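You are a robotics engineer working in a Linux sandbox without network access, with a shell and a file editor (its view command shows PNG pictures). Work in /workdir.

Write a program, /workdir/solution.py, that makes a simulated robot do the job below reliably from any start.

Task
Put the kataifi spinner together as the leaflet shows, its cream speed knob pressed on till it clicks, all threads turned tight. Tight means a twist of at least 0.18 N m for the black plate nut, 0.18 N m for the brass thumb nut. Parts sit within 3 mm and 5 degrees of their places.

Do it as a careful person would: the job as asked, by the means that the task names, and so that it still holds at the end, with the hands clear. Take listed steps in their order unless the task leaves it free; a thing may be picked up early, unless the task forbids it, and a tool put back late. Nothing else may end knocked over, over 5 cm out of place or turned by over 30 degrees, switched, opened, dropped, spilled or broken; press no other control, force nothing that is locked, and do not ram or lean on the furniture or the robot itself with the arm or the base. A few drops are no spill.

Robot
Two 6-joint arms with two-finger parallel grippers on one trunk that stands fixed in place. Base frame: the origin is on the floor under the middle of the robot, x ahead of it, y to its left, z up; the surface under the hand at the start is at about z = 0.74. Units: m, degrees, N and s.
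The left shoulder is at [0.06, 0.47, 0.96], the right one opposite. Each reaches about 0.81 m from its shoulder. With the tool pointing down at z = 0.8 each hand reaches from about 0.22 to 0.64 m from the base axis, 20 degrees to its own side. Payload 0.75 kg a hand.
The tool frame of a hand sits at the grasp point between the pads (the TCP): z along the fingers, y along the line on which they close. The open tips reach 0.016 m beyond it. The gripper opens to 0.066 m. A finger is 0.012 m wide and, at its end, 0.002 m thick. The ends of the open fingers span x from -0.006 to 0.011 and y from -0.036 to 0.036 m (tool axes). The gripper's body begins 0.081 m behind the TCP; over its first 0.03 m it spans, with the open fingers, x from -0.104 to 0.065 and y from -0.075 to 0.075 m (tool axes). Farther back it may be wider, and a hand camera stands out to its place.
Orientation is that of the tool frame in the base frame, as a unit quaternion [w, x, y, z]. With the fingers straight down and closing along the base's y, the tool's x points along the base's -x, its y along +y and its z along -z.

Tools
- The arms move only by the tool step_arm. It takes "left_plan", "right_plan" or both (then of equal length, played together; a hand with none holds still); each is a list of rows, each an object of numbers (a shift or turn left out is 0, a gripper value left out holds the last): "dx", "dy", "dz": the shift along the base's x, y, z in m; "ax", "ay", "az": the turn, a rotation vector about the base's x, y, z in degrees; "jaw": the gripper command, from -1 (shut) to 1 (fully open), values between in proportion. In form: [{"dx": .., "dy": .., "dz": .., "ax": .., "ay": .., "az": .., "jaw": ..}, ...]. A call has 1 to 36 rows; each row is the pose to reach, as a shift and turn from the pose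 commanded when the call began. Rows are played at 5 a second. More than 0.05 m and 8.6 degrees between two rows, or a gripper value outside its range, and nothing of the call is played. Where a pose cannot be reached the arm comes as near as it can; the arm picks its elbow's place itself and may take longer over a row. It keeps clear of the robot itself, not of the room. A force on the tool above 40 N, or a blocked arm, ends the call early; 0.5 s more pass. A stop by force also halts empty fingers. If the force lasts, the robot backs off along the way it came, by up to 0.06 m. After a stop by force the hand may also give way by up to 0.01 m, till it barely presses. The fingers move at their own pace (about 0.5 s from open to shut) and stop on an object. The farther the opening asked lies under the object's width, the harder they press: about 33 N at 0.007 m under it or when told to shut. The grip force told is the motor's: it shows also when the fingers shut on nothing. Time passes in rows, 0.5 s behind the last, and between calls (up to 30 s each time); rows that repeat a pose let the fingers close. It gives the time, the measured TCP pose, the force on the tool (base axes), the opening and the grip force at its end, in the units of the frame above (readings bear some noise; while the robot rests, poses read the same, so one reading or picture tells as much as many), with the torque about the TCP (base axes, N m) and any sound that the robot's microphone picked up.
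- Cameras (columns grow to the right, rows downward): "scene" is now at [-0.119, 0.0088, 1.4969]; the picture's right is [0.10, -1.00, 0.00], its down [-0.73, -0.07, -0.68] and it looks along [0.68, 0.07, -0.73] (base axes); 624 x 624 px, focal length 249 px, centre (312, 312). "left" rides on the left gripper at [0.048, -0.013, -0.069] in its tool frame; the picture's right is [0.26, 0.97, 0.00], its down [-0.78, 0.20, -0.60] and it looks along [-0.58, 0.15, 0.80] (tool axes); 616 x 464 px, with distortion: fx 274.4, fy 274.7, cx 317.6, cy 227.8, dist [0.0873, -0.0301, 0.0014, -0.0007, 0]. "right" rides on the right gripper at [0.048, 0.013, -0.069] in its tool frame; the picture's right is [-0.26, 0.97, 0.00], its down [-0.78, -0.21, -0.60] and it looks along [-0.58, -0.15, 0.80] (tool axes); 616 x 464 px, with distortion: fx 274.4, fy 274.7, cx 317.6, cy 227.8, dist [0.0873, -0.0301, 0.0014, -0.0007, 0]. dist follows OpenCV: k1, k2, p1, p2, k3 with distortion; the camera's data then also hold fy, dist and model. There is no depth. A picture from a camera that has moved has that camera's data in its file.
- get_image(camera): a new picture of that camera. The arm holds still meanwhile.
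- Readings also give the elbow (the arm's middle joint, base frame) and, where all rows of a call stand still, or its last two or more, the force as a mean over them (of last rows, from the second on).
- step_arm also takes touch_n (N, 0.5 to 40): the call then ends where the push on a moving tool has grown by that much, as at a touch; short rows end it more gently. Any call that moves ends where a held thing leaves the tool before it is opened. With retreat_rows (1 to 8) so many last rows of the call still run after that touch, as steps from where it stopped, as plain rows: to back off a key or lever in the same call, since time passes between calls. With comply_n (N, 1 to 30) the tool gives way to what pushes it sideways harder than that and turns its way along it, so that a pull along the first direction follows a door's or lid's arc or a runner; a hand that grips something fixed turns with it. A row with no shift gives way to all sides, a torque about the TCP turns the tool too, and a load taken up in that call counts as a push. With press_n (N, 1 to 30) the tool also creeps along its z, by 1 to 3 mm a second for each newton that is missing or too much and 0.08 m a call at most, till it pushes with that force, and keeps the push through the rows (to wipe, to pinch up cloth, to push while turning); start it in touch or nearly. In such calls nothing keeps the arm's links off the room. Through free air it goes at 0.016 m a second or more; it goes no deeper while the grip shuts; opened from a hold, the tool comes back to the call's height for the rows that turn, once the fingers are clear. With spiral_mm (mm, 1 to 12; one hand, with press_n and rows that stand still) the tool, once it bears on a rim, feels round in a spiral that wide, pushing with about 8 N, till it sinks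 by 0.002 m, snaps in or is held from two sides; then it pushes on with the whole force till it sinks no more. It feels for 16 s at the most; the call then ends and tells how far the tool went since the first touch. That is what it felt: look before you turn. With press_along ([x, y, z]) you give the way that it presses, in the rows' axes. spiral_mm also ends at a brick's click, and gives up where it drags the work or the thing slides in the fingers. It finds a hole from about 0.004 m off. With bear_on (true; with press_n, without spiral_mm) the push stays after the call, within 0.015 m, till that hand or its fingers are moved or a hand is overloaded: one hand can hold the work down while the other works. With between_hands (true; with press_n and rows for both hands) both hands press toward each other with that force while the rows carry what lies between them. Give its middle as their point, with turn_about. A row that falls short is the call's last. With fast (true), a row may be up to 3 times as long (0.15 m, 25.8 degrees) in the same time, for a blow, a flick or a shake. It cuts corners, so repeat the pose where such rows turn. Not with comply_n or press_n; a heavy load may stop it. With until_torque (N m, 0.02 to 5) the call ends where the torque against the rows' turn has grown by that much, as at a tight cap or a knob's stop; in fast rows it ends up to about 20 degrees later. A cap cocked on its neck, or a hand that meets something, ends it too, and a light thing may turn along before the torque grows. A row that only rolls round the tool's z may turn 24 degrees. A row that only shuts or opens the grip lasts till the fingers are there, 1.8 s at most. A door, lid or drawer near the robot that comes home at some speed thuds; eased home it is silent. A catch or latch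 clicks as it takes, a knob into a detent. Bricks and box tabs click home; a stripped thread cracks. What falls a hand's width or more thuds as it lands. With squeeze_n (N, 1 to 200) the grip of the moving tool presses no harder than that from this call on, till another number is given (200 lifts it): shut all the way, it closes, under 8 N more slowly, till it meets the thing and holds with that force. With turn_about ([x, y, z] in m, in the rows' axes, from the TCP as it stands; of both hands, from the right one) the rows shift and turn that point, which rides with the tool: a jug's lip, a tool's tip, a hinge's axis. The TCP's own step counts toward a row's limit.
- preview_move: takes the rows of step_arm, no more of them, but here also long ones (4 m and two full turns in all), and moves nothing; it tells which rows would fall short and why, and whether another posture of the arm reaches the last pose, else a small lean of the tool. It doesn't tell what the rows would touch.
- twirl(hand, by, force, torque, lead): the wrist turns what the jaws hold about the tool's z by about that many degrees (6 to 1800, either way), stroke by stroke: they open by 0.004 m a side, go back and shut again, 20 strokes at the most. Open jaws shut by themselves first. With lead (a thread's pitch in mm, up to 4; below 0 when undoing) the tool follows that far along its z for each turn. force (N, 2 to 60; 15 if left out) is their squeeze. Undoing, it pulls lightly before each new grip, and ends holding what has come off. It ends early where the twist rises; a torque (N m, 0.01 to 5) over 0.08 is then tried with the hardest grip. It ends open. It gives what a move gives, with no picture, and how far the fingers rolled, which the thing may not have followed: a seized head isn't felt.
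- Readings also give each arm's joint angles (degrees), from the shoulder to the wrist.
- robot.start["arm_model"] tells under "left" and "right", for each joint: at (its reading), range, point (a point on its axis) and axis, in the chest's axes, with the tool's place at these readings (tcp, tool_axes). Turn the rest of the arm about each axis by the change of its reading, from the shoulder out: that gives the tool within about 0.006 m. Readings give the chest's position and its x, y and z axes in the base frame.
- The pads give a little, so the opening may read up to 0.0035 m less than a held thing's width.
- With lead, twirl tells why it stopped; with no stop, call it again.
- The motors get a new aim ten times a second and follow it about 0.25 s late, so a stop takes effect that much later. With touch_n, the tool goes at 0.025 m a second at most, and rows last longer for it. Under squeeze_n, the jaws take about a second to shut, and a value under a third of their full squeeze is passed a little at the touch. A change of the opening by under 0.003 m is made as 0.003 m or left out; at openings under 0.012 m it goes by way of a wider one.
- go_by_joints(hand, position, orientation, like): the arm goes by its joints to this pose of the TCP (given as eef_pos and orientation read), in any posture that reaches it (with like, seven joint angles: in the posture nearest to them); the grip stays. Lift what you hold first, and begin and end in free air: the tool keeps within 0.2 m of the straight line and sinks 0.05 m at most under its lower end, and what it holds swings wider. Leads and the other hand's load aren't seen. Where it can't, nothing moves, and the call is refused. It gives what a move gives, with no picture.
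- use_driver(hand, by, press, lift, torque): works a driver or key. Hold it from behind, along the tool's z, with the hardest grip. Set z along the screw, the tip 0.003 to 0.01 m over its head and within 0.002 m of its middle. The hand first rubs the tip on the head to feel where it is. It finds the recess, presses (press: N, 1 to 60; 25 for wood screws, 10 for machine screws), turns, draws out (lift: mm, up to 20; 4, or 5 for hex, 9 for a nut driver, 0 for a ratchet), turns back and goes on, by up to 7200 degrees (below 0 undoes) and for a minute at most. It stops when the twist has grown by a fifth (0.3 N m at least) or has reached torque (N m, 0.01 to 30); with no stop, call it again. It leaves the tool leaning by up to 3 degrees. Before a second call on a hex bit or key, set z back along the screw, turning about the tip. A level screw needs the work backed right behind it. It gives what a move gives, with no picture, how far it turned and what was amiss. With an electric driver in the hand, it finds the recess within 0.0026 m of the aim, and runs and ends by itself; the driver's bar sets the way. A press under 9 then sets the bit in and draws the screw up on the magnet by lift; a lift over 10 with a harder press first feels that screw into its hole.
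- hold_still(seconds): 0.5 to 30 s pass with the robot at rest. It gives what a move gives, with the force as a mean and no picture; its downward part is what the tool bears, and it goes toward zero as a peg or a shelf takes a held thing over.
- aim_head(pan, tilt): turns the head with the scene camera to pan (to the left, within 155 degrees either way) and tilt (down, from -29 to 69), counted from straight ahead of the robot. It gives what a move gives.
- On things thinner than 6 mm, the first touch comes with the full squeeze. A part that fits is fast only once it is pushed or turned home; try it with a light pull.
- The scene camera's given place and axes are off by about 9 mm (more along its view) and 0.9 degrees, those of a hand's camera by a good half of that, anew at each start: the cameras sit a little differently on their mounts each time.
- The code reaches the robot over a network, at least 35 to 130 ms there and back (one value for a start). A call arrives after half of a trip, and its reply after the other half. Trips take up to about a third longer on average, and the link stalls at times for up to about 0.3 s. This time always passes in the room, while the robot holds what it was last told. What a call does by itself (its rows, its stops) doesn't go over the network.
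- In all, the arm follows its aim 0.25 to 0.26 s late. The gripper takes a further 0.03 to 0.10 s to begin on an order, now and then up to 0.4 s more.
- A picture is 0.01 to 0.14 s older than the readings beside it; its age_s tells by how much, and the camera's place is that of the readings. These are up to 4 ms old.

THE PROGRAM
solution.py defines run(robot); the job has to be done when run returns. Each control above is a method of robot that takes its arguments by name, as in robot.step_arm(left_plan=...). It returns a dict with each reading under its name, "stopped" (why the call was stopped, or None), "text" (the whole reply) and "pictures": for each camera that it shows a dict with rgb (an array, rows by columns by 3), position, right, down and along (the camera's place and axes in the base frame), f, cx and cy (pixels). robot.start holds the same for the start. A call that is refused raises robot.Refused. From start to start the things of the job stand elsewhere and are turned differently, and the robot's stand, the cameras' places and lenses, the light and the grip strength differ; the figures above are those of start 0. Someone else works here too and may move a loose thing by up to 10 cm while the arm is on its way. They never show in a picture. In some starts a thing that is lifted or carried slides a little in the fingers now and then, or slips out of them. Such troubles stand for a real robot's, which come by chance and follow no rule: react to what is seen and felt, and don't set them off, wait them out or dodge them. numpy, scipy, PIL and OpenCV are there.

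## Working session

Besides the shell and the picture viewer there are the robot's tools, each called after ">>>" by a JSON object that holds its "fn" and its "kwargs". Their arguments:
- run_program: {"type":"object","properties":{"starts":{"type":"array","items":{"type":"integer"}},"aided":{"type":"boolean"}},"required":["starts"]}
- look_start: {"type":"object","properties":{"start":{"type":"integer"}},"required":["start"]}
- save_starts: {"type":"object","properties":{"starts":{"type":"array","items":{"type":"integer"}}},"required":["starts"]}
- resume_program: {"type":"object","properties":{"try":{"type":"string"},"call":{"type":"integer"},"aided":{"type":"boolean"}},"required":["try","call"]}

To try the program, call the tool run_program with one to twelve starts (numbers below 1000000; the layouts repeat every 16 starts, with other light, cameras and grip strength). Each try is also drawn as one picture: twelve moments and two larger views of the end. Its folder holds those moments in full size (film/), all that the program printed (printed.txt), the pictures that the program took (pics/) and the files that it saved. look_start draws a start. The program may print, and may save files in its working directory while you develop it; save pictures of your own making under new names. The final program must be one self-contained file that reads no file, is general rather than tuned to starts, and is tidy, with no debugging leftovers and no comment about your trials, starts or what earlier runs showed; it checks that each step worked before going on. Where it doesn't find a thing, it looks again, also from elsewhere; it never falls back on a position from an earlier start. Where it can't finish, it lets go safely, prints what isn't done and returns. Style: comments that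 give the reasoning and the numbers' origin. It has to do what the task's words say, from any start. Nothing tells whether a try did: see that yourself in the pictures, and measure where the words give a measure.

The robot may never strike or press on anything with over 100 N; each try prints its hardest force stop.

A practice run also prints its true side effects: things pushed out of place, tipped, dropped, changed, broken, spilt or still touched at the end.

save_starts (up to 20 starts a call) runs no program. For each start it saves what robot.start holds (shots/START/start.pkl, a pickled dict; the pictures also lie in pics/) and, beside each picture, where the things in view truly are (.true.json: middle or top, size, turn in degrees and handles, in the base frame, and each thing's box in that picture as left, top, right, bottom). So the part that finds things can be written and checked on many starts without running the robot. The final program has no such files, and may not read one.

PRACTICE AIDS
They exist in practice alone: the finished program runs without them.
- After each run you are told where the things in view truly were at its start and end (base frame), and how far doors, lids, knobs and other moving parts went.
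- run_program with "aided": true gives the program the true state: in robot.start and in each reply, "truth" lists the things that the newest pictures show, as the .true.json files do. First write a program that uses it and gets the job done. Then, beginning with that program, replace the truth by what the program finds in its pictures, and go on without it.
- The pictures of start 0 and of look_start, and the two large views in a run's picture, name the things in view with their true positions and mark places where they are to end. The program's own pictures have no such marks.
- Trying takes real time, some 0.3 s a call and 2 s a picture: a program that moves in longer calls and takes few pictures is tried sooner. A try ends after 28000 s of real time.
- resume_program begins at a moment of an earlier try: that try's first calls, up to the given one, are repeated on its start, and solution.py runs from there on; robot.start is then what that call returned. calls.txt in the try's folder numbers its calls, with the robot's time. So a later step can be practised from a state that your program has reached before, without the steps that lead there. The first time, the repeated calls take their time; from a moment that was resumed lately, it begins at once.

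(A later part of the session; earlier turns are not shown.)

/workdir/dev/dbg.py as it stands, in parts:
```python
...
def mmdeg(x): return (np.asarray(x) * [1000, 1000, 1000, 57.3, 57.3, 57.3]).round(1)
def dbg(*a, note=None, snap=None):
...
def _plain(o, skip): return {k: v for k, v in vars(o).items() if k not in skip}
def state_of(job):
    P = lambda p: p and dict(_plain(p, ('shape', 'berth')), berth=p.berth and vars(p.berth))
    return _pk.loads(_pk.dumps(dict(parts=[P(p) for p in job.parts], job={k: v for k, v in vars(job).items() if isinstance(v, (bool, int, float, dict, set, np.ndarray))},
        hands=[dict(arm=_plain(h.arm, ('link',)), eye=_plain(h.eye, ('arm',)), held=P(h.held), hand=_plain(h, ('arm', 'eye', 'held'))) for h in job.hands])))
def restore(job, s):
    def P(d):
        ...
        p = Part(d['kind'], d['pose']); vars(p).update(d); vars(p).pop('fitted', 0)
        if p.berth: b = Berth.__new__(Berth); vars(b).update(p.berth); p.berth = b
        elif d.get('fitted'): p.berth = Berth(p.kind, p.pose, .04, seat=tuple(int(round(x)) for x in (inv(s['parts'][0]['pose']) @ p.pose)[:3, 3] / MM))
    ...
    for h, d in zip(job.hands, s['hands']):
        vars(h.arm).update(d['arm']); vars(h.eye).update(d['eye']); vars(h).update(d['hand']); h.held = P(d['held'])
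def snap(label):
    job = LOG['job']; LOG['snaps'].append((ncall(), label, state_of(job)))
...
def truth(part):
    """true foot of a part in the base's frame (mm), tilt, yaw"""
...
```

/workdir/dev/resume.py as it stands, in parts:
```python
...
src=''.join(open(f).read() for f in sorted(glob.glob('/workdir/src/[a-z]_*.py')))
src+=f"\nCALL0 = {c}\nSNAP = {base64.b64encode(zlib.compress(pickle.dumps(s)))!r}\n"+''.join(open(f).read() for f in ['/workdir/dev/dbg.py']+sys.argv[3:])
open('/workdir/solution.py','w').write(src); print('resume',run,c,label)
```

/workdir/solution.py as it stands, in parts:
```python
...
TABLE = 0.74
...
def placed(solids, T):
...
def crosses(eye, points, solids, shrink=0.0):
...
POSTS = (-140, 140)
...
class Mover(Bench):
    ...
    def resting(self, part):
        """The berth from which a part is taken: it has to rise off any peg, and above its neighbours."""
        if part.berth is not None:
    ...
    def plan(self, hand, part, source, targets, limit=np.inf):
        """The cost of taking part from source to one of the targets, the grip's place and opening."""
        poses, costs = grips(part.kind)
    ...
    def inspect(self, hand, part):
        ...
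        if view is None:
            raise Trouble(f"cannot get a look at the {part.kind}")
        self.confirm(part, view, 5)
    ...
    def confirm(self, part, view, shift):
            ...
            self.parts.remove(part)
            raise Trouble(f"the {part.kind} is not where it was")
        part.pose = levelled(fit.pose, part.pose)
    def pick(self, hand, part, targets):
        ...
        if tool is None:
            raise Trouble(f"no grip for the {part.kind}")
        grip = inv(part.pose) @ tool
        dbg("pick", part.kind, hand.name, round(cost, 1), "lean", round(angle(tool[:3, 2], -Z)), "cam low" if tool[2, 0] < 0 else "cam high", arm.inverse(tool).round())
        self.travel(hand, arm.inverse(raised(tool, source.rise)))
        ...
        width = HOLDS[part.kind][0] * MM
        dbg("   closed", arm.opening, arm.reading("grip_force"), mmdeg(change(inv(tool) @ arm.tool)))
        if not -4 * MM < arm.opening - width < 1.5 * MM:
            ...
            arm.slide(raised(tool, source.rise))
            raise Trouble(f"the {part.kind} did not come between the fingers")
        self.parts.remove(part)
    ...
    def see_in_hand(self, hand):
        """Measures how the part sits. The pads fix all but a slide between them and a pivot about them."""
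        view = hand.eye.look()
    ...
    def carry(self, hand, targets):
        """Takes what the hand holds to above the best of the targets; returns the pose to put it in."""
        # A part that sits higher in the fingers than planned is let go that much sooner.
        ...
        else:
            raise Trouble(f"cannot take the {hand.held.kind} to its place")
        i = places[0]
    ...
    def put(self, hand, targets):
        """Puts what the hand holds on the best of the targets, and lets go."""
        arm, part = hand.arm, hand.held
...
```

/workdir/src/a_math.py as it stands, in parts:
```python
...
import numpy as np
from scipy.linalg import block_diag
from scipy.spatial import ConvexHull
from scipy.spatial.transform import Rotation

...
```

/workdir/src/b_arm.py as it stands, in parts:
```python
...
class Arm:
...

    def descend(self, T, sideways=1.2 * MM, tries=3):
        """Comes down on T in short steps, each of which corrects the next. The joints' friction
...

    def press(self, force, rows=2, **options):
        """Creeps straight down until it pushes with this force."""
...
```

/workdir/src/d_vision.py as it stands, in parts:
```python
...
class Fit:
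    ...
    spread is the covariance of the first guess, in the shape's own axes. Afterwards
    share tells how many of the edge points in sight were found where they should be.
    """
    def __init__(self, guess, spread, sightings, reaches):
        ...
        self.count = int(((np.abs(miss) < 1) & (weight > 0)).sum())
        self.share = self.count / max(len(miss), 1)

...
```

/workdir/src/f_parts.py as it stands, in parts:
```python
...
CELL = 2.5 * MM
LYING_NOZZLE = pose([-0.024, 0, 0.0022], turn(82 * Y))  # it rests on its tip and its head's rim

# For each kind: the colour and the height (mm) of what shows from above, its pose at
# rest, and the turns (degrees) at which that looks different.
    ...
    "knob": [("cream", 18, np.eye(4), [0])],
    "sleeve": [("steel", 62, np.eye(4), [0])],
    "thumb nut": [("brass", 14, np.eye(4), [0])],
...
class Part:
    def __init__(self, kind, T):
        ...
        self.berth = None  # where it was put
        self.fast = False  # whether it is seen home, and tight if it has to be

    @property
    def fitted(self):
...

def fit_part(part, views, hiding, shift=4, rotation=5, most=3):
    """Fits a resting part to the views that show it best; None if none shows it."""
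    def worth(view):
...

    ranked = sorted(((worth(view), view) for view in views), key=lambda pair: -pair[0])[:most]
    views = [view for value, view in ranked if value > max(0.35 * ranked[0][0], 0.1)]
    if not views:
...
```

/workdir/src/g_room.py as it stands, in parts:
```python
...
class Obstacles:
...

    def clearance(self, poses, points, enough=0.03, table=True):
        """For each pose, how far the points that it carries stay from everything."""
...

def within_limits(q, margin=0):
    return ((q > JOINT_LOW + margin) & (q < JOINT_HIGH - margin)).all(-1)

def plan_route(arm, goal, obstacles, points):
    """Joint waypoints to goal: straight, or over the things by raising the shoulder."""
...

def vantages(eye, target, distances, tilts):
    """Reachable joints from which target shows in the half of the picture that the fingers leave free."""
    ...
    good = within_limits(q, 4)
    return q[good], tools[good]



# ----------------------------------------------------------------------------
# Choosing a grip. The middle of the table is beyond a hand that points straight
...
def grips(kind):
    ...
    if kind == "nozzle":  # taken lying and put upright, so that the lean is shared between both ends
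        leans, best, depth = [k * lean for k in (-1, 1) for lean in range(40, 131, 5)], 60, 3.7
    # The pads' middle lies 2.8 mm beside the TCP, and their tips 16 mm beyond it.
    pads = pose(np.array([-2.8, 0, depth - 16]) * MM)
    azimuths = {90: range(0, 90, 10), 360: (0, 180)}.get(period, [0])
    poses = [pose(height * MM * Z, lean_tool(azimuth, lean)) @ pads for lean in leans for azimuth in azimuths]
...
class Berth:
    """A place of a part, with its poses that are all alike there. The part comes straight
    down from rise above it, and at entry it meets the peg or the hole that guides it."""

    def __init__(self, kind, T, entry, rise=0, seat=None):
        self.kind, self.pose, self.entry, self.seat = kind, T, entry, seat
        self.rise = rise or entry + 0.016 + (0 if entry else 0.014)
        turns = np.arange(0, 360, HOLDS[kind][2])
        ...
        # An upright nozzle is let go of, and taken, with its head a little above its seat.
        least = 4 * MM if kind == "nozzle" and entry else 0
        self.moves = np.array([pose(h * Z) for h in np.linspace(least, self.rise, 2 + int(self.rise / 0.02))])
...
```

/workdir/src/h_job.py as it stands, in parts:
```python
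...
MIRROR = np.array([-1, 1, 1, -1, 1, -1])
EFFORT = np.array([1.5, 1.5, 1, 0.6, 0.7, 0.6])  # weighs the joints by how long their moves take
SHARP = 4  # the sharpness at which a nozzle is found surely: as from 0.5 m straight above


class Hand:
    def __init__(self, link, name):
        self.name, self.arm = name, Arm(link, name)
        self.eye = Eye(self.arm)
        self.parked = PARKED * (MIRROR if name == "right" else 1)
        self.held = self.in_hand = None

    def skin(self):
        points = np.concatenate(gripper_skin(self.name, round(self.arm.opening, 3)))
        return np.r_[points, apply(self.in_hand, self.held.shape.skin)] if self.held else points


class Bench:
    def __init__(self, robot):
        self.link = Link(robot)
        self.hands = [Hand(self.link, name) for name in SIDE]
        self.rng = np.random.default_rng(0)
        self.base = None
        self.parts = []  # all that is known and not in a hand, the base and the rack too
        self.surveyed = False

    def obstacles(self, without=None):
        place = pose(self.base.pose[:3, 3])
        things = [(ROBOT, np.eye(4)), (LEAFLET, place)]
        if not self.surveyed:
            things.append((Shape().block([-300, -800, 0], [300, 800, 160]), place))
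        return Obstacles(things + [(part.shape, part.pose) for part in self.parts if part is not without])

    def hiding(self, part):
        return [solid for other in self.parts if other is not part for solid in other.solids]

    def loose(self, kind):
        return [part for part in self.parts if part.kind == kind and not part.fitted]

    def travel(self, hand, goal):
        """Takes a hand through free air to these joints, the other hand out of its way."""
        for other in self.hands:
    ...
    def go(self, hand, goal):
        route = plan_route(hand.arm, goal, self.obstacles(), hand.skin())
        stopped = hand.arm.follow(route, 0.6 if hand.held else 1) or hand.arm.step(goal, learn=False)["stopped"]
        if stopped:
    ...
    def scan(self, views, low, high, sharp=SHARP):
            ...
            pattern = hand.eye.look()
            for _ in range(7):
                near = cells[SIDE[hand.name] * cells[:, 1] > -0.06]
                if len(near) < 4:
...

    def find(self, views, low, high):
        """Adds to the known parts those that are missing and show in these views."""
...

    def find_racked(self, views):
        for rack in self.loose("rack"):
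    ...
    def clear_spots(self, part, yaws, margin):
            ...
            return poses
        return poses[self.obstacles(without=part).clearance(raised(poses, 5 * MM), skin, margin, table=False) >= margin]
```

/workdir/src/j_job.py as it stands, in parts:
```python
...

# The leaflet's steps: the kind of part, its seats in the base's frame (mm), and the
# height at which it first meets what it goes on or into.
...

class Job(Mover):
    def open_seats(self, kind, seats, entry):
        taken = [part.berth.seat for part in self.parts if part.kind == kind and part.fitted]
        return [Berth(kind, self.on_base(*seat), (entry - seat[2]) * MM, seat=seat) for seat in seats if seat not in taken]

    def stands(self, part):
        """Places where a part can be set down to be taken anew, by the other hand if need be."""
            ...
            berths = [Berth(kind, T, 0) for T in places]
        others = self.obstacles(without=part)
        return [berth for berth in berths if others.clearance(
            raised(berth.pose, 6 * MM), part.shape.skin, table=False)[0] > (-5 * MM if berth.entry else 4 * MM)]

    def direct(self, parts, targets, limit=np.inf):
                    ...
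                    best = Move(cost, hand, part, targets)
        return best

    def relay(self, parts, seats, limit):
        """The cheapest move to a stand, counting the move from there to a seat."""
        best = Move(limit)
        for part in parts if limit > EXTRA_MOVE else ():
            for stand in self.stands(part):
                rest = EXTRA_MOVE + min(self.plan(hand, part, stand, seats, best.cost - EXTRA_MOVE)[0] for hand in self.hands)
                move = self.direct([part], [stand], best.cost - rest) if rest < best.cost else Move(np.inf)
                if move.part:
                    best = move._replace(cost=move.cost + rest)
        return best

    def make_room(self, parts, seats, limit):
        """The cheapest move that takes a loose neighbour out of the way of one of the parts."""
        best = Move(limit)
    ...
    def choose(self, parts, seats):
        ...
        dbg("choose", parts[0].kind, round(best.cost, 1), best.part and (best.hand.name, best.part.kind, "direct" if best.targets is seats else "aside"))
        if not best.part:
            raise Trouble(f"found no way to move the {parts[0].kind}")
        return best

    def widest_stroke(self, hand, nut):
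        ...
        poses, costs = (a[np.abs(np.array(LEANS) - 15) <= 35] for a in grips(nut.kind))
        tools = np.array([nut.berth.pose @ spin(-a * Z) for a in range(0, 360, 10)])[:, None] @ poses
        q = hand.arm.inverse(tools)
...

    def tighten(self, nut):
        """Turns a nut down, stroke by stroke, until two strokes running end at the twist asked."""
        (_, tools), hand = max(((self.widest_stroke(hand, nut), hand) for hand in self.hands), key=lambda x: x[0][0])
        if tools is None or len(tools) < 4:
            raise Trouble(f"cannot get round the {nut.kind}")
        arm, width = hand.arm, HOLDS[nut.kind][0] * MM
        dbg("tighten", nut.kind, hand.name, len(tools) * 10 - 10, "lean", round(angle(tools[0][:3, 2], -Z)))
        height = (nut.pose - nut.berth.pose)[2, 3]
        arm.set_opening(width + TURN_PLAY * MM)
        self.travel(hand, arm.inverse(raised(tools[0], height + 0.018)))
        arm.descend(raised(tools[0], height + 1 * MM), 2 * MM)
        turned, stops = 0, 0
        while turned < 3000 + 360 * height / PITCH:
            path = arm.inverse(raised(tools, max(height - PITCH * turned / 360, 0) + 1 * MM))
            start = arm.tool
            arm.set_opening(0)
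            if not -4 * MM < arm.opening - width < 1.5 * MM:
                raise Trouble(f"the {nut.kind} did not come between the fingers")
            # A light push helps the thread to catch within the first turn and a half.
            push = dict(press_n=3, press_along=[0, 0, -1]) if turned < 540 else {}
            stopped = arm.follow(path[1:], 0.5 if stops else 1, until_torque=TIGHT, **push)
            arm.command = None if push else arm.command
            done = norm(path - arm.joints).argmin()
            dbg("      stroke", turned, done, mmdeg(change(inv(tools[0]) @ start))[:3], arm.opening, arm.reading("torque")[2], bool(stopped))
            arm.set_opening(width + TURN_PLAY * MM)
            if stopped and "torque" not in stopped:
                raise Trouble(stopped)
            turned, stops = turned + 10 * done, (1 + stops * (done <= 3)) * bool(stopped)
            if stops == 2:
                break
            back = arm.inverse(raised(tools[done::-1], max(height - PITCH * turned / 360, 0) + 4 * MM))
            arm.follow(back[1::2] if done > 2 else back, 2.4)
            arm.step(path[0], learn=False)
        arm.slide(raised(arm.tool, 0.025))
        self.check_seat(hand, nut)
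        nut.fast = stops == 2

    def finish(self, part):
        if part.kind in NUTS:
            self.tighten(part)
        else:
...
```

```bash
cd /workdir; cp -r src /tmp/src_c3; python - <<'E'
def sub(p, a, b):
    s=open(p).read(); assert s.count(a)==1,(p,a,s.count(a)); open(p,'w').write(s.replace(a,b))
def cut(p, a, b, new):
    s=open(p).read(); i=s.index(a); j=s.index(b,i) if b else len(s); open(p,'w').write(s[:i]+new+s[j:])
sub('src/a_math.py',"from scipy.linalg import block_diag\n","from scipy.linalg import block_diag\nfrom scipy.sparse.csgraph import dijkstra\n")
sub('src/d_vision.py',"        self.share = self.count / max(len(miss), 1)","        self.total, self.share = len(miss), self.count / max(len(miss), 1)")
sub('src/d_vision.py',"share tells how many of the edge points in sight were found where they should be.","share tells how many of the total edge points in sight were found where they should be.")
# descend: tolerance over the points that matter
cut('src/b_arm.py',"    def descend(","    def press(",'''    def descend(self, T, sideways, points=np.zeros((1, 3))):
        """Comes down on T in short steps, each of which corrects the next, until the points (in
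        the tool's frame) are less than sideways off. The joints' friction is the same only
        while they keep their direction, so after a miss it starts anew from above."""
        for attempt in range(5):
            if attempt or not 0.008 < (self.tool - T)[2, 3] < 0.018:
                self.slide(raised(T, 0.014))
            for height in (9 * MM, 6 * MM, 3 * MM, 0):
                if (self.tool - T)[2, 3] > height + 1 * MM:
                    self.slide(raised(T, height))
            if norm((apply(self.tool, points) - apply(T, points))[:, :2]).max() < sideways * (1 + 0.2 * attempt):
                return

''')
p='src/g_room.py'
cut(p,"    def clearance(self","def within_limits",'''    def gaps(self, poses, points, enough=0.03):
        """For each pose, how far the points that it carries stay from the table and from each thing."""
        poses = np.reshape(poses, (-1, 4, 4))
        P = (points @ poses[:, :3, :3].transpose(0, 2, 1) + poses[:, None, :3, 3]).reshape(-1, 3)
        gaps = np.full((len(poses), 1 + len(self.groups)), float(enough))
        gaps[:, 0] = np.minimum(P[:, 2].reshape(len(poses), -1).min(1) - TABLE, enough)
        least, most = P.min(0) - enough, P.max(0) + enough
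        for k, (low, high, solids) in enumerate(self.groups, 1):
            if (low < most).all() and (high > least).all():
                near = np.flatnonzero(((P > low - enough) & (P < high + enough)).all(1))
                for N, d in solids if len(near) else ():
                    np.minimum.at(gaps[:, k], near // len(points), (P[near] @ N.T - d).max(1))
        return gaps

    def clearance(self, poses, points, enough=0.03, table=True):
        return self.gaps(poses, points, enough)[:, 0 if table else 1:].min(1)


''')
cut(p,"def plan_route(","def vantages(",'''EFFORT = np.array([1.5, 1.5, 1, 0.6, 0.7, 0.6])  # weighs the joints by how long their moves take


def plan_route(arm, goal, obstacles, points, rng):
    """The shortest clear way to goal through postures above its ends, drawn in or not."""
    start = arm.joints
    ends = np.array([arm.forward(start), arm.forward(goal)])
    at_ends = obstacles.gaps(ends, points)

    def spare(postures):
        # Rows cut corners by a centimetre, so 2 cm are kept, but near the ends only what these have.
        poses = np.array([arm.forward(q) for q in postures])
        from_ends = norm(poses[:, None, :3, 3] - ends[:, :3, 3])[..., None]
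        return (obstacles.gaps(poses, points) - np.minimum((at_ends - 0.002 + 0.25 * from_ends).min(1), 0.02)).min(1)

    @functools.cache
    def leg_spare(i, j):
        n = int(max(np.abs(nodes[i] - nodes[j]) / [1.5, 1.5, 2.5, 5, 5, 7])) + 2
        return spare(np.linspace(nodes[i], nodes[j], n)).min()

    nodes = [q + [0, -rise - 12 * tuck, 16 * tuck, 0, 0, 0]
             for q in (start, goal) for rise in (5, 10, 18, 28, 42) for tuck in (0, 1)]
    nodes += [arm.inverse(pose([-back, 0, up]) @ T) for T in ends for up in (0.03, 0.08, 0.16) for back in (0, 0.05, 0.11)]
    between = start + rng.random((30, 6)) * (goal - start) + rng.normal([0, -25, 10, 0, 0, 0], 14, (30, 6))
    nodes = np.r_[nodes, between]
    nodes = nodes[((nodes > JOINT_LOW - [0, 15, 10, 5, 8, 5]) & (nodes < JOINT_HIGH + 3)).all(1)]
    nodes = np.r_[[start, goal], nodes[spare(nodes) > 0]]
    for slack in (0, 0.008):
        lengths = norm((nodes[:, None] - nodes) * EFFORT) + 5
        for _ in range(250):
            before, way = dijkstra(lengths, indices=1, return_predecessors=True)[1], [0]
            while way[-1] not in (1, -9999):
                way.append(before[way[-1]])
            if way[-1] != 1:
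                break
            blocked = next((leg for leg in zip(way, way[1:]) if leg_spare(*sorted(leg)) < -slack), None)
            if blocked is None:
                return nodes[way[1:]]
            lengths[blocked], lengths[blocked[::-1]] = np.inf, np.inf
    raise Trouble("found no clear way")


''')
sub(p,"    return q[good], tools[good]\n\n\n\n","    return q[good], tools[good]\n\n\n")
sub(p,'''        leans, best, depth = [k * lean for k in (-1, 1) for lean in range(40, 131, 5)], 60, 3.7
''','''        leans, best, depth = [k * lean for k in (-1, 1) for lean in range(40, 131, 5)], 60, 3.7
    if kind == "sleeve":  # which lies, if it has fallen
        leans = range(-130, 131, 5)
''')
sub(p,'''    down from rise above it, and at entry it meets the peg or the hole that guides it."""

    def __init__(self, kind, T, entry, rise=0, seat=None):
        self.kind, self.pose, self.entry, self.seat = kind, T, entry, seat
''','''    down from rise above it, at entry it meets the peg or the hole that guides it, and it
    stands proud of its place until it is turned or pressed home."""

    def __init__(self, kind, T, entry, rise=0, seat=None, proud=0):
        self.kind, self.pose, self.entry, self.seat, self.proud = kind, T, entry, seat, proud
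''')
sub(p,"least = 4 * MM if kind == \"nozzle\" and entry else 0","least = 4 * MM if kind == \"nozzle\" and entry else 0")

p='src/f_parts.py'
sub(p,'''    "sleeve": [("steel", 62, np.eye(4), [0])],''','''    "sleeve": [("steel", 62, np.eye(4), [0]), ("steel", 18, LYING_SLEEVE, range(0, 180, 10))],''')
sub(p,'''head's rim
''','''head's rim
LYING_SLEEVE = pose([-0.031, 0, 0.011], turn(90 * Y))
''')
sub(p,'''        self.fast = False  # whether it is seen home, and tight if it has to be
''','''        self.fast = False  # whether it is seen home, and tight if it has to be
        self.home = None  # where it has to go back to
''')
sub(p,'''def fit_part(part, views, hiding, shift=4, rotation=5, most=3):
    """Fits a resting part to the views that show it best; None if none shows it."""''','''def fit_part(part, views, hiding, shift=4, rotation=5, least=0.1):
    """Fits a resting part to the views that show it best; None if none is worth least."""''')
sub(p,"key=lambda pair: -pair[0])[:most]","key=lambda pair: -pair[0])[:3]")
sub(p,"ranked[0][0], 0.1)]","ranked[0][0], least)]")

p='src/h_job.py'
sub(p,"EFFORT = np.array([1.5, 1.5, 1, 0.6, 0.7, 0.6])  # weighs the joints by how long their moves take\n","")
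sub(p,"        self.held = self.in_hand = None\n","        self.held = self.in_hand = self.source = None  # a part, its pose in the tool, its last berth\n")
sub(p,"        self.surveyed = False\n","        self.lost = []  # where parts were last known that have gone from there\n        self.surveyed = False\n")
sub(p,"self.obstacles(), hand.skin())\n        stopped","self.obstacles(), hand.skin(), self.rng)\n        stopped")
sub(p,"            for _ in range(7):\n","            for _ in range(3 + sharp):\n")
cut(p,"    def find(self, views","    def find_racked",'''    def missing(self, kind):
        return COUNTS.get(kind, 1) - sum(part.kind == kind for part in self.parts)

    def find(self, views, low, high):
        """Adds to the known parts those that are missing and show in these views."""
        for kind in RESTS:
            if kind == "thumb nut":  # before it is mistaken for a nozzle's head
                self.find_racked(views)
            if self.missing(kind) > 0:
                self.parts += find_parts(kind, self.missing(kind), views, self.parts, low - 0.06, high + 0.06)

    def find_fallen(self, views):
        """Adds the missing parts that have come to rest on top of others."""
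        for under in [part for part in self.parts if part.kind in DECKS]:
            floor, skin = under.pose[2, 3] + DECKS[under.kind] * MM, apply(under.pose, under.shape.skin)
            for kind in RESTS:
                if self.missing(kind) > 0:
                    found = find_parts(kind, self.missing(kind), views, self.parts,
                                       skin.min(0)[:2] - 0.03, skin.max(0)[:2] + 0.03, floor)
                    self.parts += [part for part in found if crosses(part.middle, [part.middle - Z], under.solids)[0]]

    def lose(self, part):
        dbg("   LOST", part.kind, part.middle)
        self.parts.remove(part)
        self.lost.append(part.middle[:2])

    def recheck(self, views):
        """Follows the loose parts that these views show well, and gives up those that are gone."""
        for part in [part for part in self.parts[1:] if not part.fitted]:
            # A worth of 2.5 is that of a full view from 0.4 m above.
            fit = fit_part(part, views, self.hiding(part), 4, 4, least=2.5)
            if fit and fit.total >= 20 and fit.share < 0.25:
                dbg("   recheck", [v.index for v in views], part.kind, fit.share, fit.total)
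                self.lose(part)
            elif fit and fit.share > 0.5:
                part.pose = levelled(fit.pose, part.pose)

    def search(self):
        """Looks for what is missing: around where it was, then all over, and then from nearer."""
        low, high = self.table()
        areas = [(np.clip(p - 0.14, low, high - 0.1), np.clip(p + 0.14, low + 0.1, high), 2 * SHARP) for p in self.lost]
        for low, high, sharp in areas + [(low, high, SHARP), (low, high, 2 * SHARP)]:
            if any(self.missing(kind) > 0 for kind in RESTS):
                dbg("search", [kind for kind in RESTS if self.missing(kind) > 0], low, high, sharp)
                views = []
                self.scan(views, low, high, sharp)
                if views:
                    self.recheck(views)
                    self.find(views, low, high)
                    self.find_fallen(views)
        self.lost = []

    def follow_base(self, view, hiding=()):
        """Takes note if the base has been shifted; returns its pose as this view has it."""
        base = self.base
        sighting = [(base.shape, view, view.camera, self.hiding(base) + list(hiding))]
        fit = Fit(base.pose, resting_spread(base, [1.5, 1.5, 0.6], [0.1, 0.1, 0.5]), sighting, (8, 5, 3, 2))
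        dbg("   base", view.index, round(fit.share, 2), fit.total, mmdeg(change(inv(base.pose) @ fit.pose)))
        if fit.total < 30:
            return base.pose
        if fit.share < 0.35:
            shifts = np.stack(np.meshgrid(*[np.arange(-0.1, 0.11, 0.02)] * 2, [0]), -1).reshape(-1, 3)
            spread = resting_spread(base, [12, 12, 0.6], [0.1, 0.1, 8])
            fit = max((Fit(pose(shift) @ base.pose, spread, sighting, (20, 12, 6, 3, 2)) for shift in shifts),
                      key=lambda fit: fit.count)
            if fit.share < 0.5 or fit.count < 30:
                return base.pose
        shift = levelled(fit.pose, base.pose) @ inv(base.pose)
        posts = apply(base.pose, np.outer(POSTS, X) * MM)
        if norm(apply(shift, posts) - posts).max() > 0.8 * MM:  # twice the scatter between views
            dbg("   BASE MOVED")
            for part in [base] + [part for part in self.parts if part.fitted]:
                part.pose = shift @ part.pose
        return fit.pose

''')
sub(p,"SHARP = 4 ","DECKS = {\"base\": BASE_TOP, \"plate\": 6, \"rack\": RACK_TOP, \"bar\": 10}  # level tops, in mm\nSHARP = 4 ")
cut(p,"        return poses[self.obstacles(without=part)",None,'''        others = self.obstacles(without=part)
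        others.groups += Obstacles([(other.shape, other.home) for other in self.parts if other.home is not None]).groups
        return poses[others.clearance(raised(poses, 5 * MM), skin, margin, table=False) >= margin]
''')
E
cat > src/i_job.py <<'E'


# ----------------------------------------------------------------------------
# Taking a part from one place to another
# ----------------------------------------------------------------------------

PICK_PLAYS = (16, 8, 4)  # mm by which the jaws are wider than a part: as a rule, and in tight room
PLACE_PLAYS = (8, 5)
PADS = pose([0.0028, 0, 0.009])  # about where the pads bear on a part
HOME = 2.2 * MM  # the 3 mm asked, less what a measurement may be off


def gripping(arm, kind):
    """Whether the shut jaws stand at this part's width; the pads give by up to 3.5 mm."""
    return -4 * MM < arm.opening - HOLDS[kind][0] * MM < 1.5 * MM


class Mover(Bench):
    failures = 0  # in the present step

    def on_base(self, x, y, z):
        return self.base.pose @ pose(np.array([x, y, z]) * MM)

    def resting(self, part):
        """The berth from which a part is taken: it has to rise off any peg, and above its neighbours."""
        if part.berth is not None:
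            return Berth(part.kind, part.pose, max(part.berth.entry - (part.pose - part.berth.pose)[2, 3], 0))
        if part.kind == "nozzle" and part.pose[2, 2] > 0.7:
            return Berth(part.kind, part.pose, NOZZLE_NECK * MM)
        return Berth(part.kind, part.pose, 0, 0.018 + min(np.ptp(apply(part.pose, part.shape.skin)[:, 2]), 0.03))

    def plan(self, hand, part, source, targets, limit=np.inf):
        """The cost of taking part from source to one of the targets, the grip's place and opening."""
        poses, costs = grips(part.kind)
        # After a failure, chance has a say, so that the same is not tried over and over.
        costs = costs + min(self.failures, 3) * np.random.default_rng(self.failures).random(len(costs))
        around = self.obstacles(without=part)
        with_part = self.obstacles(without=part)
        with_part.groups += Obstacles([(part.shape, source.pose)]).groups
        pick = Reach(hand, [source], poses, with_part, PICK_PLAYS)
        if not pick.cost.min() < limit:
            return np.inf, None, None
        cost, k, places = cheapest([pick, Reach(hand, targets, poses, around, PLACE_PLAYS)], costs, limit)
        return (cost, None, None) if k is None else (cost, pick.tools[places[0], k], pick.opening[places[0], k])

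    def look_at(self, hand, part, slant):
        """A picture of a part from close by, about slant degrees off the vertical."""
        hand.arm.set_opening(FULL_OPENING) if hand.arm.opening < 0.06 and self.is_clear(hand) else None
        size = np.ptp(part.shape.skin, axis=0).max()
        q, tools = vantages(hand.eye, part.middle, [0.14 + 0.35 * size, 0.18 + 0.35 * size], (0, 12, 24, 36, 48))
        cameras = (tools @ hand.eye.mount)[:, :3, 3]
        offset = cameras - part.middle
        costs = 300 * norm(offset) + 80 * np.abs(norm(unit(offset)[:, :2]) - np.sin(np.radians(slant)))
        costs += 0.15 * norm((q - hand.arm.joints) * EFFORT) + 5 * strain(q) + 10 * self.failures * self.rng.random(len(q))
        costs += 50 * crosses(part.middle, cameras, [s for other in self.parts if other is not part and not
                                                     overlap(part, other) for s in other.solids])
        view = self.look_from(hand, q, tools, costs)
        if view is None:
            raise Trouble(f"cannot get a look at the {part.kind}")
        return view

    def is_clear(self, hand):
        """Whether the jaws can open all the way where they are."""
        fingers = np.concatenate([gripper_skin(hand.name, opening)[0] for opening in (0.02, 0.04, FULL_OPENING)])
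        return self.obstacles().clearance(hand.arm.tool, fingers)[0] > 5 * MM

    def inspect(self, hand, part):
        """Notes exactly where a part lies, and whether its neighbours are still where they were."""
        view = self.look_at(hand, part, 0)
        self.confirm(part, view, 5)
        if HOLDS[part.kind][2] == 90:
            part.pose = part.pose @ spin((square_turn(part, view) - yaw_of(part.pose)) * Z)
            self.confirm(part, view, 1)
        self.recheck([view])
        if self.lost:
            raise Trouble(f"something near the {part.kind} has been moved")

    def confirm(self, part, view, shift):
        fit = fit_part(part, [view], self.hiding(part), shift, 3)
        dbg("   confirm", view.index, fit and (round(fit.share, 2), fit.count, mmdeg(change(inv(part.pose) @ fit.pose))))
        if fit is None or fit.total < 12:
            return
        if fit.share < 0.35:
            self.lose(part)
            raise Trouble(f"the {part.kind} is not where it was")
        part.pose = levelled(fit.pose, part.pose)

    def pick(self, hand, part, targets):
        arm = hand.arm
        self.inspect(hand, part)
        source = self.resting(part)
        cost, tool, opening = self.plan(hand, part, source, targets)
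        if tool is None:
            raise Trouble(f"no grip for the {part.kind}")
        grip = inv(part.pose) @ tool
        dbg("pick", part.kind, hand.name, round(cost, 1), "lean", round(angle(tool[:3, 2], -Z)), "cam low" if tool[2, 0] < 0 else "cam high", arm.inverse(tool).round(), round(opening / MM))
        arm.set_opening(opening)
        self.travel(hand, arm.inverse(raised(tool, source.rise)))
        self.confirm(part, hand.eye.look(), 2)
        tool = part.pose @ grip
        arm.descend(tool, np.clip((opening - HOLDS[part.kind][0] * MM) / 3, 1.2 * MM, 2.5 * MM))
        arm.set_opening(0)
        dbg("   closed", arm.opening, arm.reading("grip_force"), mmdeg(change(inv(tool) @ arm.tool)))
        if not gripping(arm, part.kind):
            self.lose(part)
            raise Trouble(f"the {part.kind} did not come between the fingers")
        self.parts.remove(part)
        if part.kind == "rack" and part.home is None:
            part.home = part.pose
        part.berth = None
        hand.held, hand.in_hand, hand.source = part, inv(arm.tool) @ part.pose, source
        hand.in_hand[1, 3] -= apply(hand.in_hand, HOLDS[part.kind][1] * MM * Z)[1]  # the jaws centre it
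        arm.slide(raised(arm.tool, source.rise), 0.35)
        self.see_in_hand(hand)

    def see_in_hand(self, hand):
        """Measures how the part sits. The pads fix all but a slide between them and a pivot about them."""
        part, held = hand.held, hand.in_hand
        if not gripping(hand.arm, part.kind):
            raise Trouble(f"the {part.kind} has slipped")
        view = hand.eye.look()
        carry = carry_over(inv(held) @ PADS)
        spread, sighting = carry @ spread_of([2, 0.3, 2], [0.5, 2, 0.5]) @ carry.T, [(part.shape, view, hand.eye.mount, ())]
        fit = Fit(held, spread, sighting, (12, 8, 5, 3, 2))
        if fit.share < 0.6:  # it may have slid farther than the first search reaches
            slides = self.rng.normal(0, [5 * MM, 0, 5 * MM, 0, np.radians(6), 0], (24, 6))
            other = max((Fit(PADS @ nudge(x) @ inv(PADS) @ held, spread, sighting, (12, 8, 5, 3, 2)) for x in slides),
                        key=lambda fit: fit.count)
            fit = other if other.count > 1.25 * fit.count + 2 else fit
        dbg("   in hand", view.index, round(fit.share, 2), fit.count, mmdeg(np.linalg.solve(carry, change(inv(held) @ fit.pose))), note=(view.index, part.kind, held, fit.pose))
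        if fit.share > 0.3:
            hand.in_hand = fit.pose
        return view

    def carry(self, hand, targets):
        """Takes what the hand holds to above the best of the targets; returns the pose to put it in."""
        # A part that sits higher in the fingers than planned is let go that much sooner.
        for early in (0, 2 * MM, 4 * MM):
            reach = Reach(hand, targets, inv(hand.in_hand)[None], self.obstacles(), PLACE_PLAYS, early)
            cost, k, places = cheapest([reach], np.zeros(1))
            if k is not None:
                break
        else:
            raise Trouble(f"cannot take the {hand.held.kind} to its place")
        i = places[0]
        self.travel(hand, hand.arm.inverse(raised(reach.tools[i, 0], reach.berths[i].rise)))
        return reach.berths[i], reach.places[i], reach.opening[i, 0]

    def lower(self, hand, berth, place):
        """Lowers what the hand holds till it bears; tells how high its middle and its ends stay."""
        arm, part = hand.arm, hand.held
        holes = np.outer(POSTS, X) * MM * (HOLDS[part.kind][2] == 180) * np.ptp(part.shape.skin[:, 0]) / 0.31

        def heights():
            dbg("      at", mmdeg(change(inv(place) @ arm.tool @ hand.in_hand)), arm.reading("force"))
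            return (apply(arm.tool @ hand.in_hand, holes) - apply(place, holes))[:, 2]

        above = raised(place, berth.entry + 2.5 * MM) @ inv(hand.in_hand)
        # Pegs and holes have about 1.5 mm of play and chamfer between them.
        arm.descend(above, 0.9 * MM if berth.entry else 3 * MM, apply(hand.in_hand, holes))
        dbg(snap="over " + part.kind)
        left, stuck = heights().mean(), 0
        while left > berth.proud + 1.5 * MM and stuck < (2 if berth.entry else 1):
            arm.press(5, spiral_mm=3) if stuck else arm.press(3)
            before, left = left, heights().mean()
            # A plain press goes 80 mm at most; if it went less, the part is bearing on something.
            stuck = 0 if before - left > (2 * MM if stuck else 0.07) else stuck + 1
        self.see_in_hand(hand)
        return heights()

    def put(self, hand, targets):
        """Puts what the hand holds on the best of the targets, and lets go."""
        arm, part = hand.arm, hand.held
        berth, place, opening = self.carry(hand, targets)
        for _ in range(3):
            view = self.see_in_hand(hand)
            if berth.seat:
                before = self.base.pose
                self.follow_base(view, placed(part.shape.solids, view.tool @ hand.in_hand))
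                place = self.base.pose @ inv(before) @ place
            left = self.lower(hand, berth, place)
            # Once it is well on its pegs it is let go, for a part that wedges in the fingers then slides home.
            if left.max() < max(berth.proud + HOME, berth.entry - 8 * MM if berth.entry else 6 * MM):
                break
            arm.slide(raised(arm.tool, max(berth.rise - left.min(), 0)))
        else:
            raise Trouble(f"the {part.kind} does not go into its place")
        arm.set_opening(opening)
        part.pose, part.berth, hand.held = raised(place, berth.proud), berth, None
        self.parts.append(part)
        arm.slide(raised(arm.tool, max(berth.rise - left.min(), 0.02)), 0.5)

    def check_seat(self, hand, part):
        """Measures how far a part stands above its seat; gives it up if it is not over it at all."""
        view, yaw = self.look_at(hand, part, 36), yaw_of(inv(self.base.pose) @ part.pose)
        seat = self.follow_base(view) @ flat(*np.array(part.berth.seat) * MM, yaw)
        sighting, spread = [(part.shape, view, view.camera, self.hiding(part))], resting_spread(part, [0.6, 0.6, 4], 1.5)
        fit = max((Fit(raised(seat, height), spread, sighting, (8, 5, 3, 2))
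                   for height in np.arange(0, part.berth.entry + 0.003, 0.006)), key=lambda fit: fit.share)
        off = inv(seat) @ fit.pose
        dbg("   SEAT", part.kind, view.index, round(fit.share, 2), fit.count, mmdeg(change(off)), truth(part), note=(view.index, part.kind, inv(view.tool) @ seat, inv(view.tool) @ fit.pose))
        if fit.share < 0.35 or norm(off[:2, 3]) > 3 * MM:
            self.lose(part)
            raise Trouble(f"the {part.kind} is not on its seat")
        part.pose = self.on_base(*part.berth.seat) @ flat(0, 0, max(off[2, 3], 0), yaw)
        return off[2, 3] if angle(off[:3, 2], Z) < 4 else np.inf

    def withdraw(self, hand):
        """Takes a hand straight up until it is clear, or as far as it can go."""
        tools = np.array([raised(hand.arm.tool, height) for height in np.arange(0, 0.14, 0.01)])
        tools = tools[:np.argmin(np.r_[within_limits(hand.arm.inverse(tools), -8), False])]
        if len(tools) > 1:
            k = np.argmax(np.r_[self.obstacles().clearance(tools[:-1], hand.skin()) > 0.015, True])
            if k or not hand.held:
                hand.arm.slide(tools[max(k, 1)])

    def recover(self):
        """After a failure: gets both hands clear and empty, and notes a part that has slipped out."""
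        for hand in self.hands:
            arm = hand.arm
            if hand.held and not gripping(arm, hand.held.kind):
                dbg("   SLIPPED", hand.held.kind, arm.opening, arm.tool[:3, 3])
                self.lost.append(arm.tool[:2, 3])
                hand.held = None
            if not hand.held and arm.reading("grip_force") > 5:
                arm.set_opening(min(arm.opening + 8 * MM, FULL_OPENING))
            if np.abs(arm.joints - hand.parked)[:3].max() > 5:
                self.withdraw(hand)
            if hand.held:
                self.see_in_hand(hand)
                part = hand.held
                spots = self.clear_spots(part, range(0, 360, 30), 0.03)
                spots = spots[np.argsort(norm(spots[:, :3, 3] - arm.tool[:3, 3]))[:60]]
                self.put(hand, [hand.source] * (self.failures < 3) + [Berth(part.kind, T, 0) for T in spots])

    def shove(self, part):
        """Pushes a part away from the base's wall with the tips of the shut fingers."""
        ways = turn(yaw_of(self.base.pose) * Z) @ np.array([X, Y, -X, -Y]).T
        wall = Obstacles([(BASE_BOX, self.base.pose)])
        away = ways.T[wall.clearance([pose(0.01 * way) @ part.pose for way in ways.T], part.shape.skin, 0.1, False).argmax()]
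        others = Obstacles([(other.shape, other.pose) for other in self.parts[1:] if other is not part])
        distances = np.arange(0.012, 0.031, 0.003)
        free = others.clearance([pose(d * away) @ part.pose for d in distances], part.shape.skin, table=False) > 1 * MM
        distance = distances[max(np.argmin(np.r_[free, False]) - 1, 0)]
        # The hand leans away from the wall, so that the fingers' thick roots stay clear of it.
        azimuth, sideways = np.degrees(np.arctan2(away[1], away[0])), np.cross(Z, away)
        turns = np.array([spin((azimuth + a) * Z) @ spin(lean * Y) @ spin(roll * Z) @ pose(R=DOWN)
                          for a in (-40, 0, 40) for lean in (20, 30, 40) for roll in range(0, 360, 30)])
        fingers, body = gripper_skin("left", 0)
        turns[:, 2, 3] = TABLE + 1.5 * MM - (turns[:, 2, :3] @ fingers.T).min(1)
        turns[:, :2, 3] = part.middle[:2] - 0.016 * turns[:, :2, 2]
        obstacles, options = self.obstacles(), []
        for hand in self.hands:
            for back, aside in np.stack(np.meshgrid(np.arange(4, 34, 2), (0, -8, 8, -16, 16)), -1).reshape(-1, 2):
                tools = pose((aside * sideways - back * away) * MM) @ turns
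                ends = np.array([raised(tools, 0.06), tools, pose((distance + 0.005) * away) @ tools])
                costs = strain(hand.arm.inverse(ends)).max(0) + abs(aside) / 8 + back / 10
                options += [(cost, hand, tool) for cost, tool in zip(costs, tools) if cost < np.inf]
        for _, hand, tool in sorted(options, key=lambda option: option[0]):
            fingers, body = gripper_skin(hand.name, 0)
            tools = [raised(tool, height) for height in (0, 0.02, 0.04, 0.06)]
            if obstacles.clearance(tools, fingers, 0.004, False).min() > 2.5 * MM and obstacles.clearance(tools, body).min() > 0.008:
                break
        else:
            raise Trouble(f"cannot get at the {part.kind}")
        dbg("shove", part.kind, hand.name, distance, hand.arm.inverse(tool).round())
        self.inspect(hand, part)
        hand.arm.set_opening(0)
        self.travel(hand, hand.arm.inverse(raised(tool, 0.06)))
        hand.arm.descend(tool, 1.2 * MM)
        self.lose(part)
        hand.arm.slide(pose((distance + 0.003) * away) @ tool, 0.1)
        hand.arm.slide(raised(hand.arm.tool, 0.06))
E
python - <<'E'
def sub(p, a, b):
    s=open(p).read(); assert s.count(a)==1,(p,a,s.count(a)); open(p,'w').write(s.replace(a,b))
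def cut(p, a, b, new):
    s=open(p).read(); i=s.index(a); j=s.index(b,i) if b else len(s); open(p,'w').write(s[:i]+new+s[j:])
p='/workdir/src/j_job.py'
cut(p,"# The leaflet's steps","PITCH =",'''# The leaflet's steps: the kind of part, its seats in the base's frame, the height at which
# it first meets what it goes on or into, and how far it then stands proud of its seat (mm).
STEPS = [
    ("hub", [(0, 0, BASE_TOP)], SPINDLE_TOP, 0),
    ("plate", [(0, 0, 64)], SPINDLE_TOP, 0),
    ("plate nut", [(0, 0, 86)], SPINDLE_TOP, 7),
    ("sleeve", [(x, 0, BASE_TOP) for x in POSTS], POST_TOP, 0),
    ("bar", [(0, 0, 112)], POST_TOP, 0),
    ("nozzle", [(x, 0, 122 - NOZZLE_NECK) for x in NOZZLE_HOLES], 122, 0),
    ("hopper", [(0, 0, 122)], POST_TOP, 0),
    ("thumb nut", [(x, 0, 136) for x in POSTS], POST_TOP, 10.4),
    ("lid", [(0, 0, 172)], 178, 0),
    ("knob", [(*SHAFT, 53)], SHAFT_TOP, 6),
]
PATIENCE = 10  # the failures within one step after which the job is given up
''')
cut(p,"    def open_seats","    def stands",'''    def open_seats(self, kind, seats, entry, proud):
        taken = [part.berth.seat for part in self.parts if part.kind == kind and part.fitted]
        return [Berth(kind, self.on_base(*seat), (entry - seat[2]) * MM, seat=seat, proud=proud * MM)
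                for seat in seats if seat not in taken]

''')
sub(p,'''        if not best.part:
            raise Trouble(f"found no way to move the {parts[0].kind}")
        return best
''','''        return best

    def bring(self, parts, seats):
        """Makes that move; if there is none, it frees a part that lies too near the base."""
        move = self.choose(parts, seats)
        if move.part:
            self.pick(move.hand, move.part, move.targets)
            self.put(move.hand, move.targets)
            return
        wall = Obstacles([(BASE_BOX, self.base.pose)])
        for part in parts:
            if part.middle[2] < TABLE + 0.04 and wall.clearance(part.pose, part.shape.skin, table=False)[0] < 0.028:
                return self.shove(part)
        raise Trouble(f"found no way to move the {parts[0].kind}")
''')
sub(p,"nut.berth.pose @ spin(-a * Z)","self.on_base(*nut.berth.seat) @ spin(-a * Z)")
cut(p,"    def tighten(",None,'''    def tighten(self, nut):
        """Turns a nut down, stroke by stroke, until two strokes running end at the twist asked."""
        (_, tools), hand = max(((self.widest_stroke(hand, nut), hand) for hand in self.hands), key=lambda x: x[0][0])
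        if tools is None or len(tools) < 4:
            raise Trouble(f"cannot get round the {nut.kind}")
        arm, wide = hand.arm, (HOLDS[nut.kind][0] + TURN_PLAY) * MM
        dbg("tighten", nut.kind, hand.name, len(tools) * 10 - 10, "lean", round(angle(tools[0][:3, 2], -Z)))
        height = (nut.pose - self.on_base(*nut.berth.seat))[2, 3]
        arm.set_opening(wide)
        self.travel(hand, arm.inverse(raised(tools[0], height + 0.022)))
        arm.descend(raised(tools[0], height + 1 * MM), 2 * MM)
        turned, stops = 0, 0
        while stops < 2 and turned < 900 + 360 * height / PITCH:
            path = arm.inverse(raised(tools, max(height - PITCH * turned / 360, 0) + 1 * MM))
            if turned or stops:
                back = arm.inverse(raised(tools[done::-1], max(height - PITCH * turned / 360, 0) + 4 * MM))
                arm.follow(back[1::2] if done > 2 else back, 2.4)
                arm.step(path[0], learn=False)
            start = arm.tool
            arm.set_opening(0)
            if not gripping(arm, nut.kind):
                raise Trouble(f"the {nut.kind} did not come between the fingers")
            # A light push helps the thread to catch within the first turn and a half.
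            push = dict(press_n=3, press_along=[0, 0, -1]) if turned < 540 and height > 3 * MM else {}
            stopped = arm.follow(path[1:], 0.5 if stops else 1, until_torque=TIGHT, **push)
            arm.command = None if push else arm.command
            done = norm(path - arm.joints).argmin()
            dbg("      stroke", turned, done, mmdeg(change(inv(tools[0]) @ start))[:3], arm.opening, arm.reading("torque")[2], bool(stopped))
            arm.set_opening(wide)
            if stopped and "torque" not in stopped:
                raise Trouble(stopped)
            turned, stops = turned + 10 * done, (1 + stops * (done <= 3)) * bool(stopped)
        arm.slide(raised(arm.tool, 0.025))
        if self.check_seat(hand, nut) > HOME or stops < 2:
            raise Trouble(f"the {nut.kind} is not yet down and tight")

    def press_home(self, hand, knob):
        """Takes the knob again where it stands, and presses ever harder until it clicks."""
        arm = hand.arm
        berth = Berth(knob.kind, self.on_base(*knob.berth.seat), 0, 0.025 + knob.berth.proud)
        _, tool, opening = self.plan(hand, knob, berth, [berth])
        if tool is None:
            raise Trouble("cannot get at the knob")
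        height = (knob.pose - berth.pose)[2, 3]
        arm.set_opening(opening)
        self.travel(hand, arm.inverse(raised(tool, berth.rise)))
        arm.descend(raised(tool, height + 2 * MM), 1.5 * MM)
        arm.set_opening(0)
        for force in (10, 20, 30):  # push fits take 6 to 30 N
            self.clicked = self.clicked or "click" in arm.press(force, 5)["text"]
            dbg("      press", force, mmdeg(change(inv(tool) @ arm.tool)), arm.reading("force"))
            if self.clicked:
                break
        arm.set_opening(opening)
        arm.slide(raised(arm.tool, 0.025))
        if self.check_seat(hand, knob) > HOME or not self.clicked:
            raise Trouble("the knob has not clicked home")

    def finish(self, part):
        """Sees that a part which was put on its seat is home, and makes it fast if it has to be."""
        hand = min(self.hands, key=lambda hand: norm(hand.arm.tool[:3, 3] - part.middle))
        if self.check_seat(hand, part) > part.berth.proud + HOME:
            seat, part.berth = part.berth, Berth(part.kind, part.berth.pose, part.berth.entry)
            self.pick(hand, part, [seat])
            self.put(hand, [seat])
            raise Trouble(f"the {part.kind} had not gone home")
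        if part.kind.endswith("nut"):
            self.tighten(part)
        if part.kind == "knob":
            self.press_home(hand, part)
        part.fast = True

    def advance(self, kind, *seating):
        """Makes the next move of a step; tells whether there was one to make."""
        unfinished = [part for part in self.parts if part.kind == kind and part.fitted and not part.fast]
        seats = self.open_seats(kind, *seating)
        borrowed = [part for part in self.parts if part.home is not None]
        if self.lost or (seats and not self.loose(kind)):
            self.search()
            if seats and not self.loose(kind):
                raise Trouble(f"cannot find the {kind}")
        elif unfinished:
            self.finish(unfinished[0])
        elif seats:
            self.bring(self.loose(kind), seats)
        elif borrowed:
            rack = borrowed[0]
            if norm((rack.pose - rack.home)[:3, 3]) > 0.02 or abs(yaw_of(inv(rack.home) @ rack.pose)) > 10:
                self.bring([rack], [Berth(rack.kind, rack.home, 0)])
                self.inspect(min(self.hands, key=lambda hand: norm(hand.arm.tool[:3, 3] - rack.middle)), rack)
            else:
                rack.home = None
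        else:
            return False
        return True

    def do_step(self, step):
        self.failures, upset = 0, False
        for _ in range(40 + 6 * len(step[1])):
            try:
                if upset:
                    self.recover()
                    upset = False
                if not self.advance(*step):
                    return
                dbg(snap="after " + step[0])
            except Trouble as trouble:
                self.failures, upset = self.failures + 1, True
                dbg("TROUBLE", trouble, snap="trouble")
                if self.failures > PATIENCE:
                    raise
        raise Trouble(f"getting nowhere with the {step[0]}")

    def stand_down(self):
        """Ends with both hands empty and away from the work."""
        for hand in self.hands:
            self.go(hand, hand.parked)


def run(robot):
    job = Job(robot)
    if not job.surveyed:
        job.survey()
        job.search()
    for step in STEPS:
        job.do_step(step)
    job.stand_down()
''')
sub(p,"class Job(Mover):\n","class Job(Mover):\n    clicked = False\n\n")
E
sed -i "s/        if p.berth: b = Berth.__new__(Berth); vars(b).update(p.berth); p.berth = b/        if p.berth: b = Berth.__new__(Berth); b.proud = 0; vars(b).update(p.berth); p.berth = b/" dev/dbg.py
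python - <<'E'
p='/workdir/dev/dbg.py'; s=open(p).read()
s=s.replace("if isinstance(v, (bool, int, float, dict, set, np.ndarray))}","if isinstance(v, (bool, int, float, dict, set, np.ndarray)) or k == 'lost'}")
s=s.replace("hand=_plain(h, ('arm', 'eye', 'held')))","hand=_plain(h, ('arm', 'eye', 'held', 'source')), source=h.source and vars(h.source))")
s=s.replace("h.held = P(d['held'])","h.held = P(d['held'])\n        if d.get('source'): h.source = Berth.__new__(Berth); vars(h.source).update(d['source'])")
open(p,'w').write(s)
E
dev/build.sh dev/dbg.py; python -m pyflakes solution.py 2>&1 | head
```

```text
python3.13: No module named pyflakes
```

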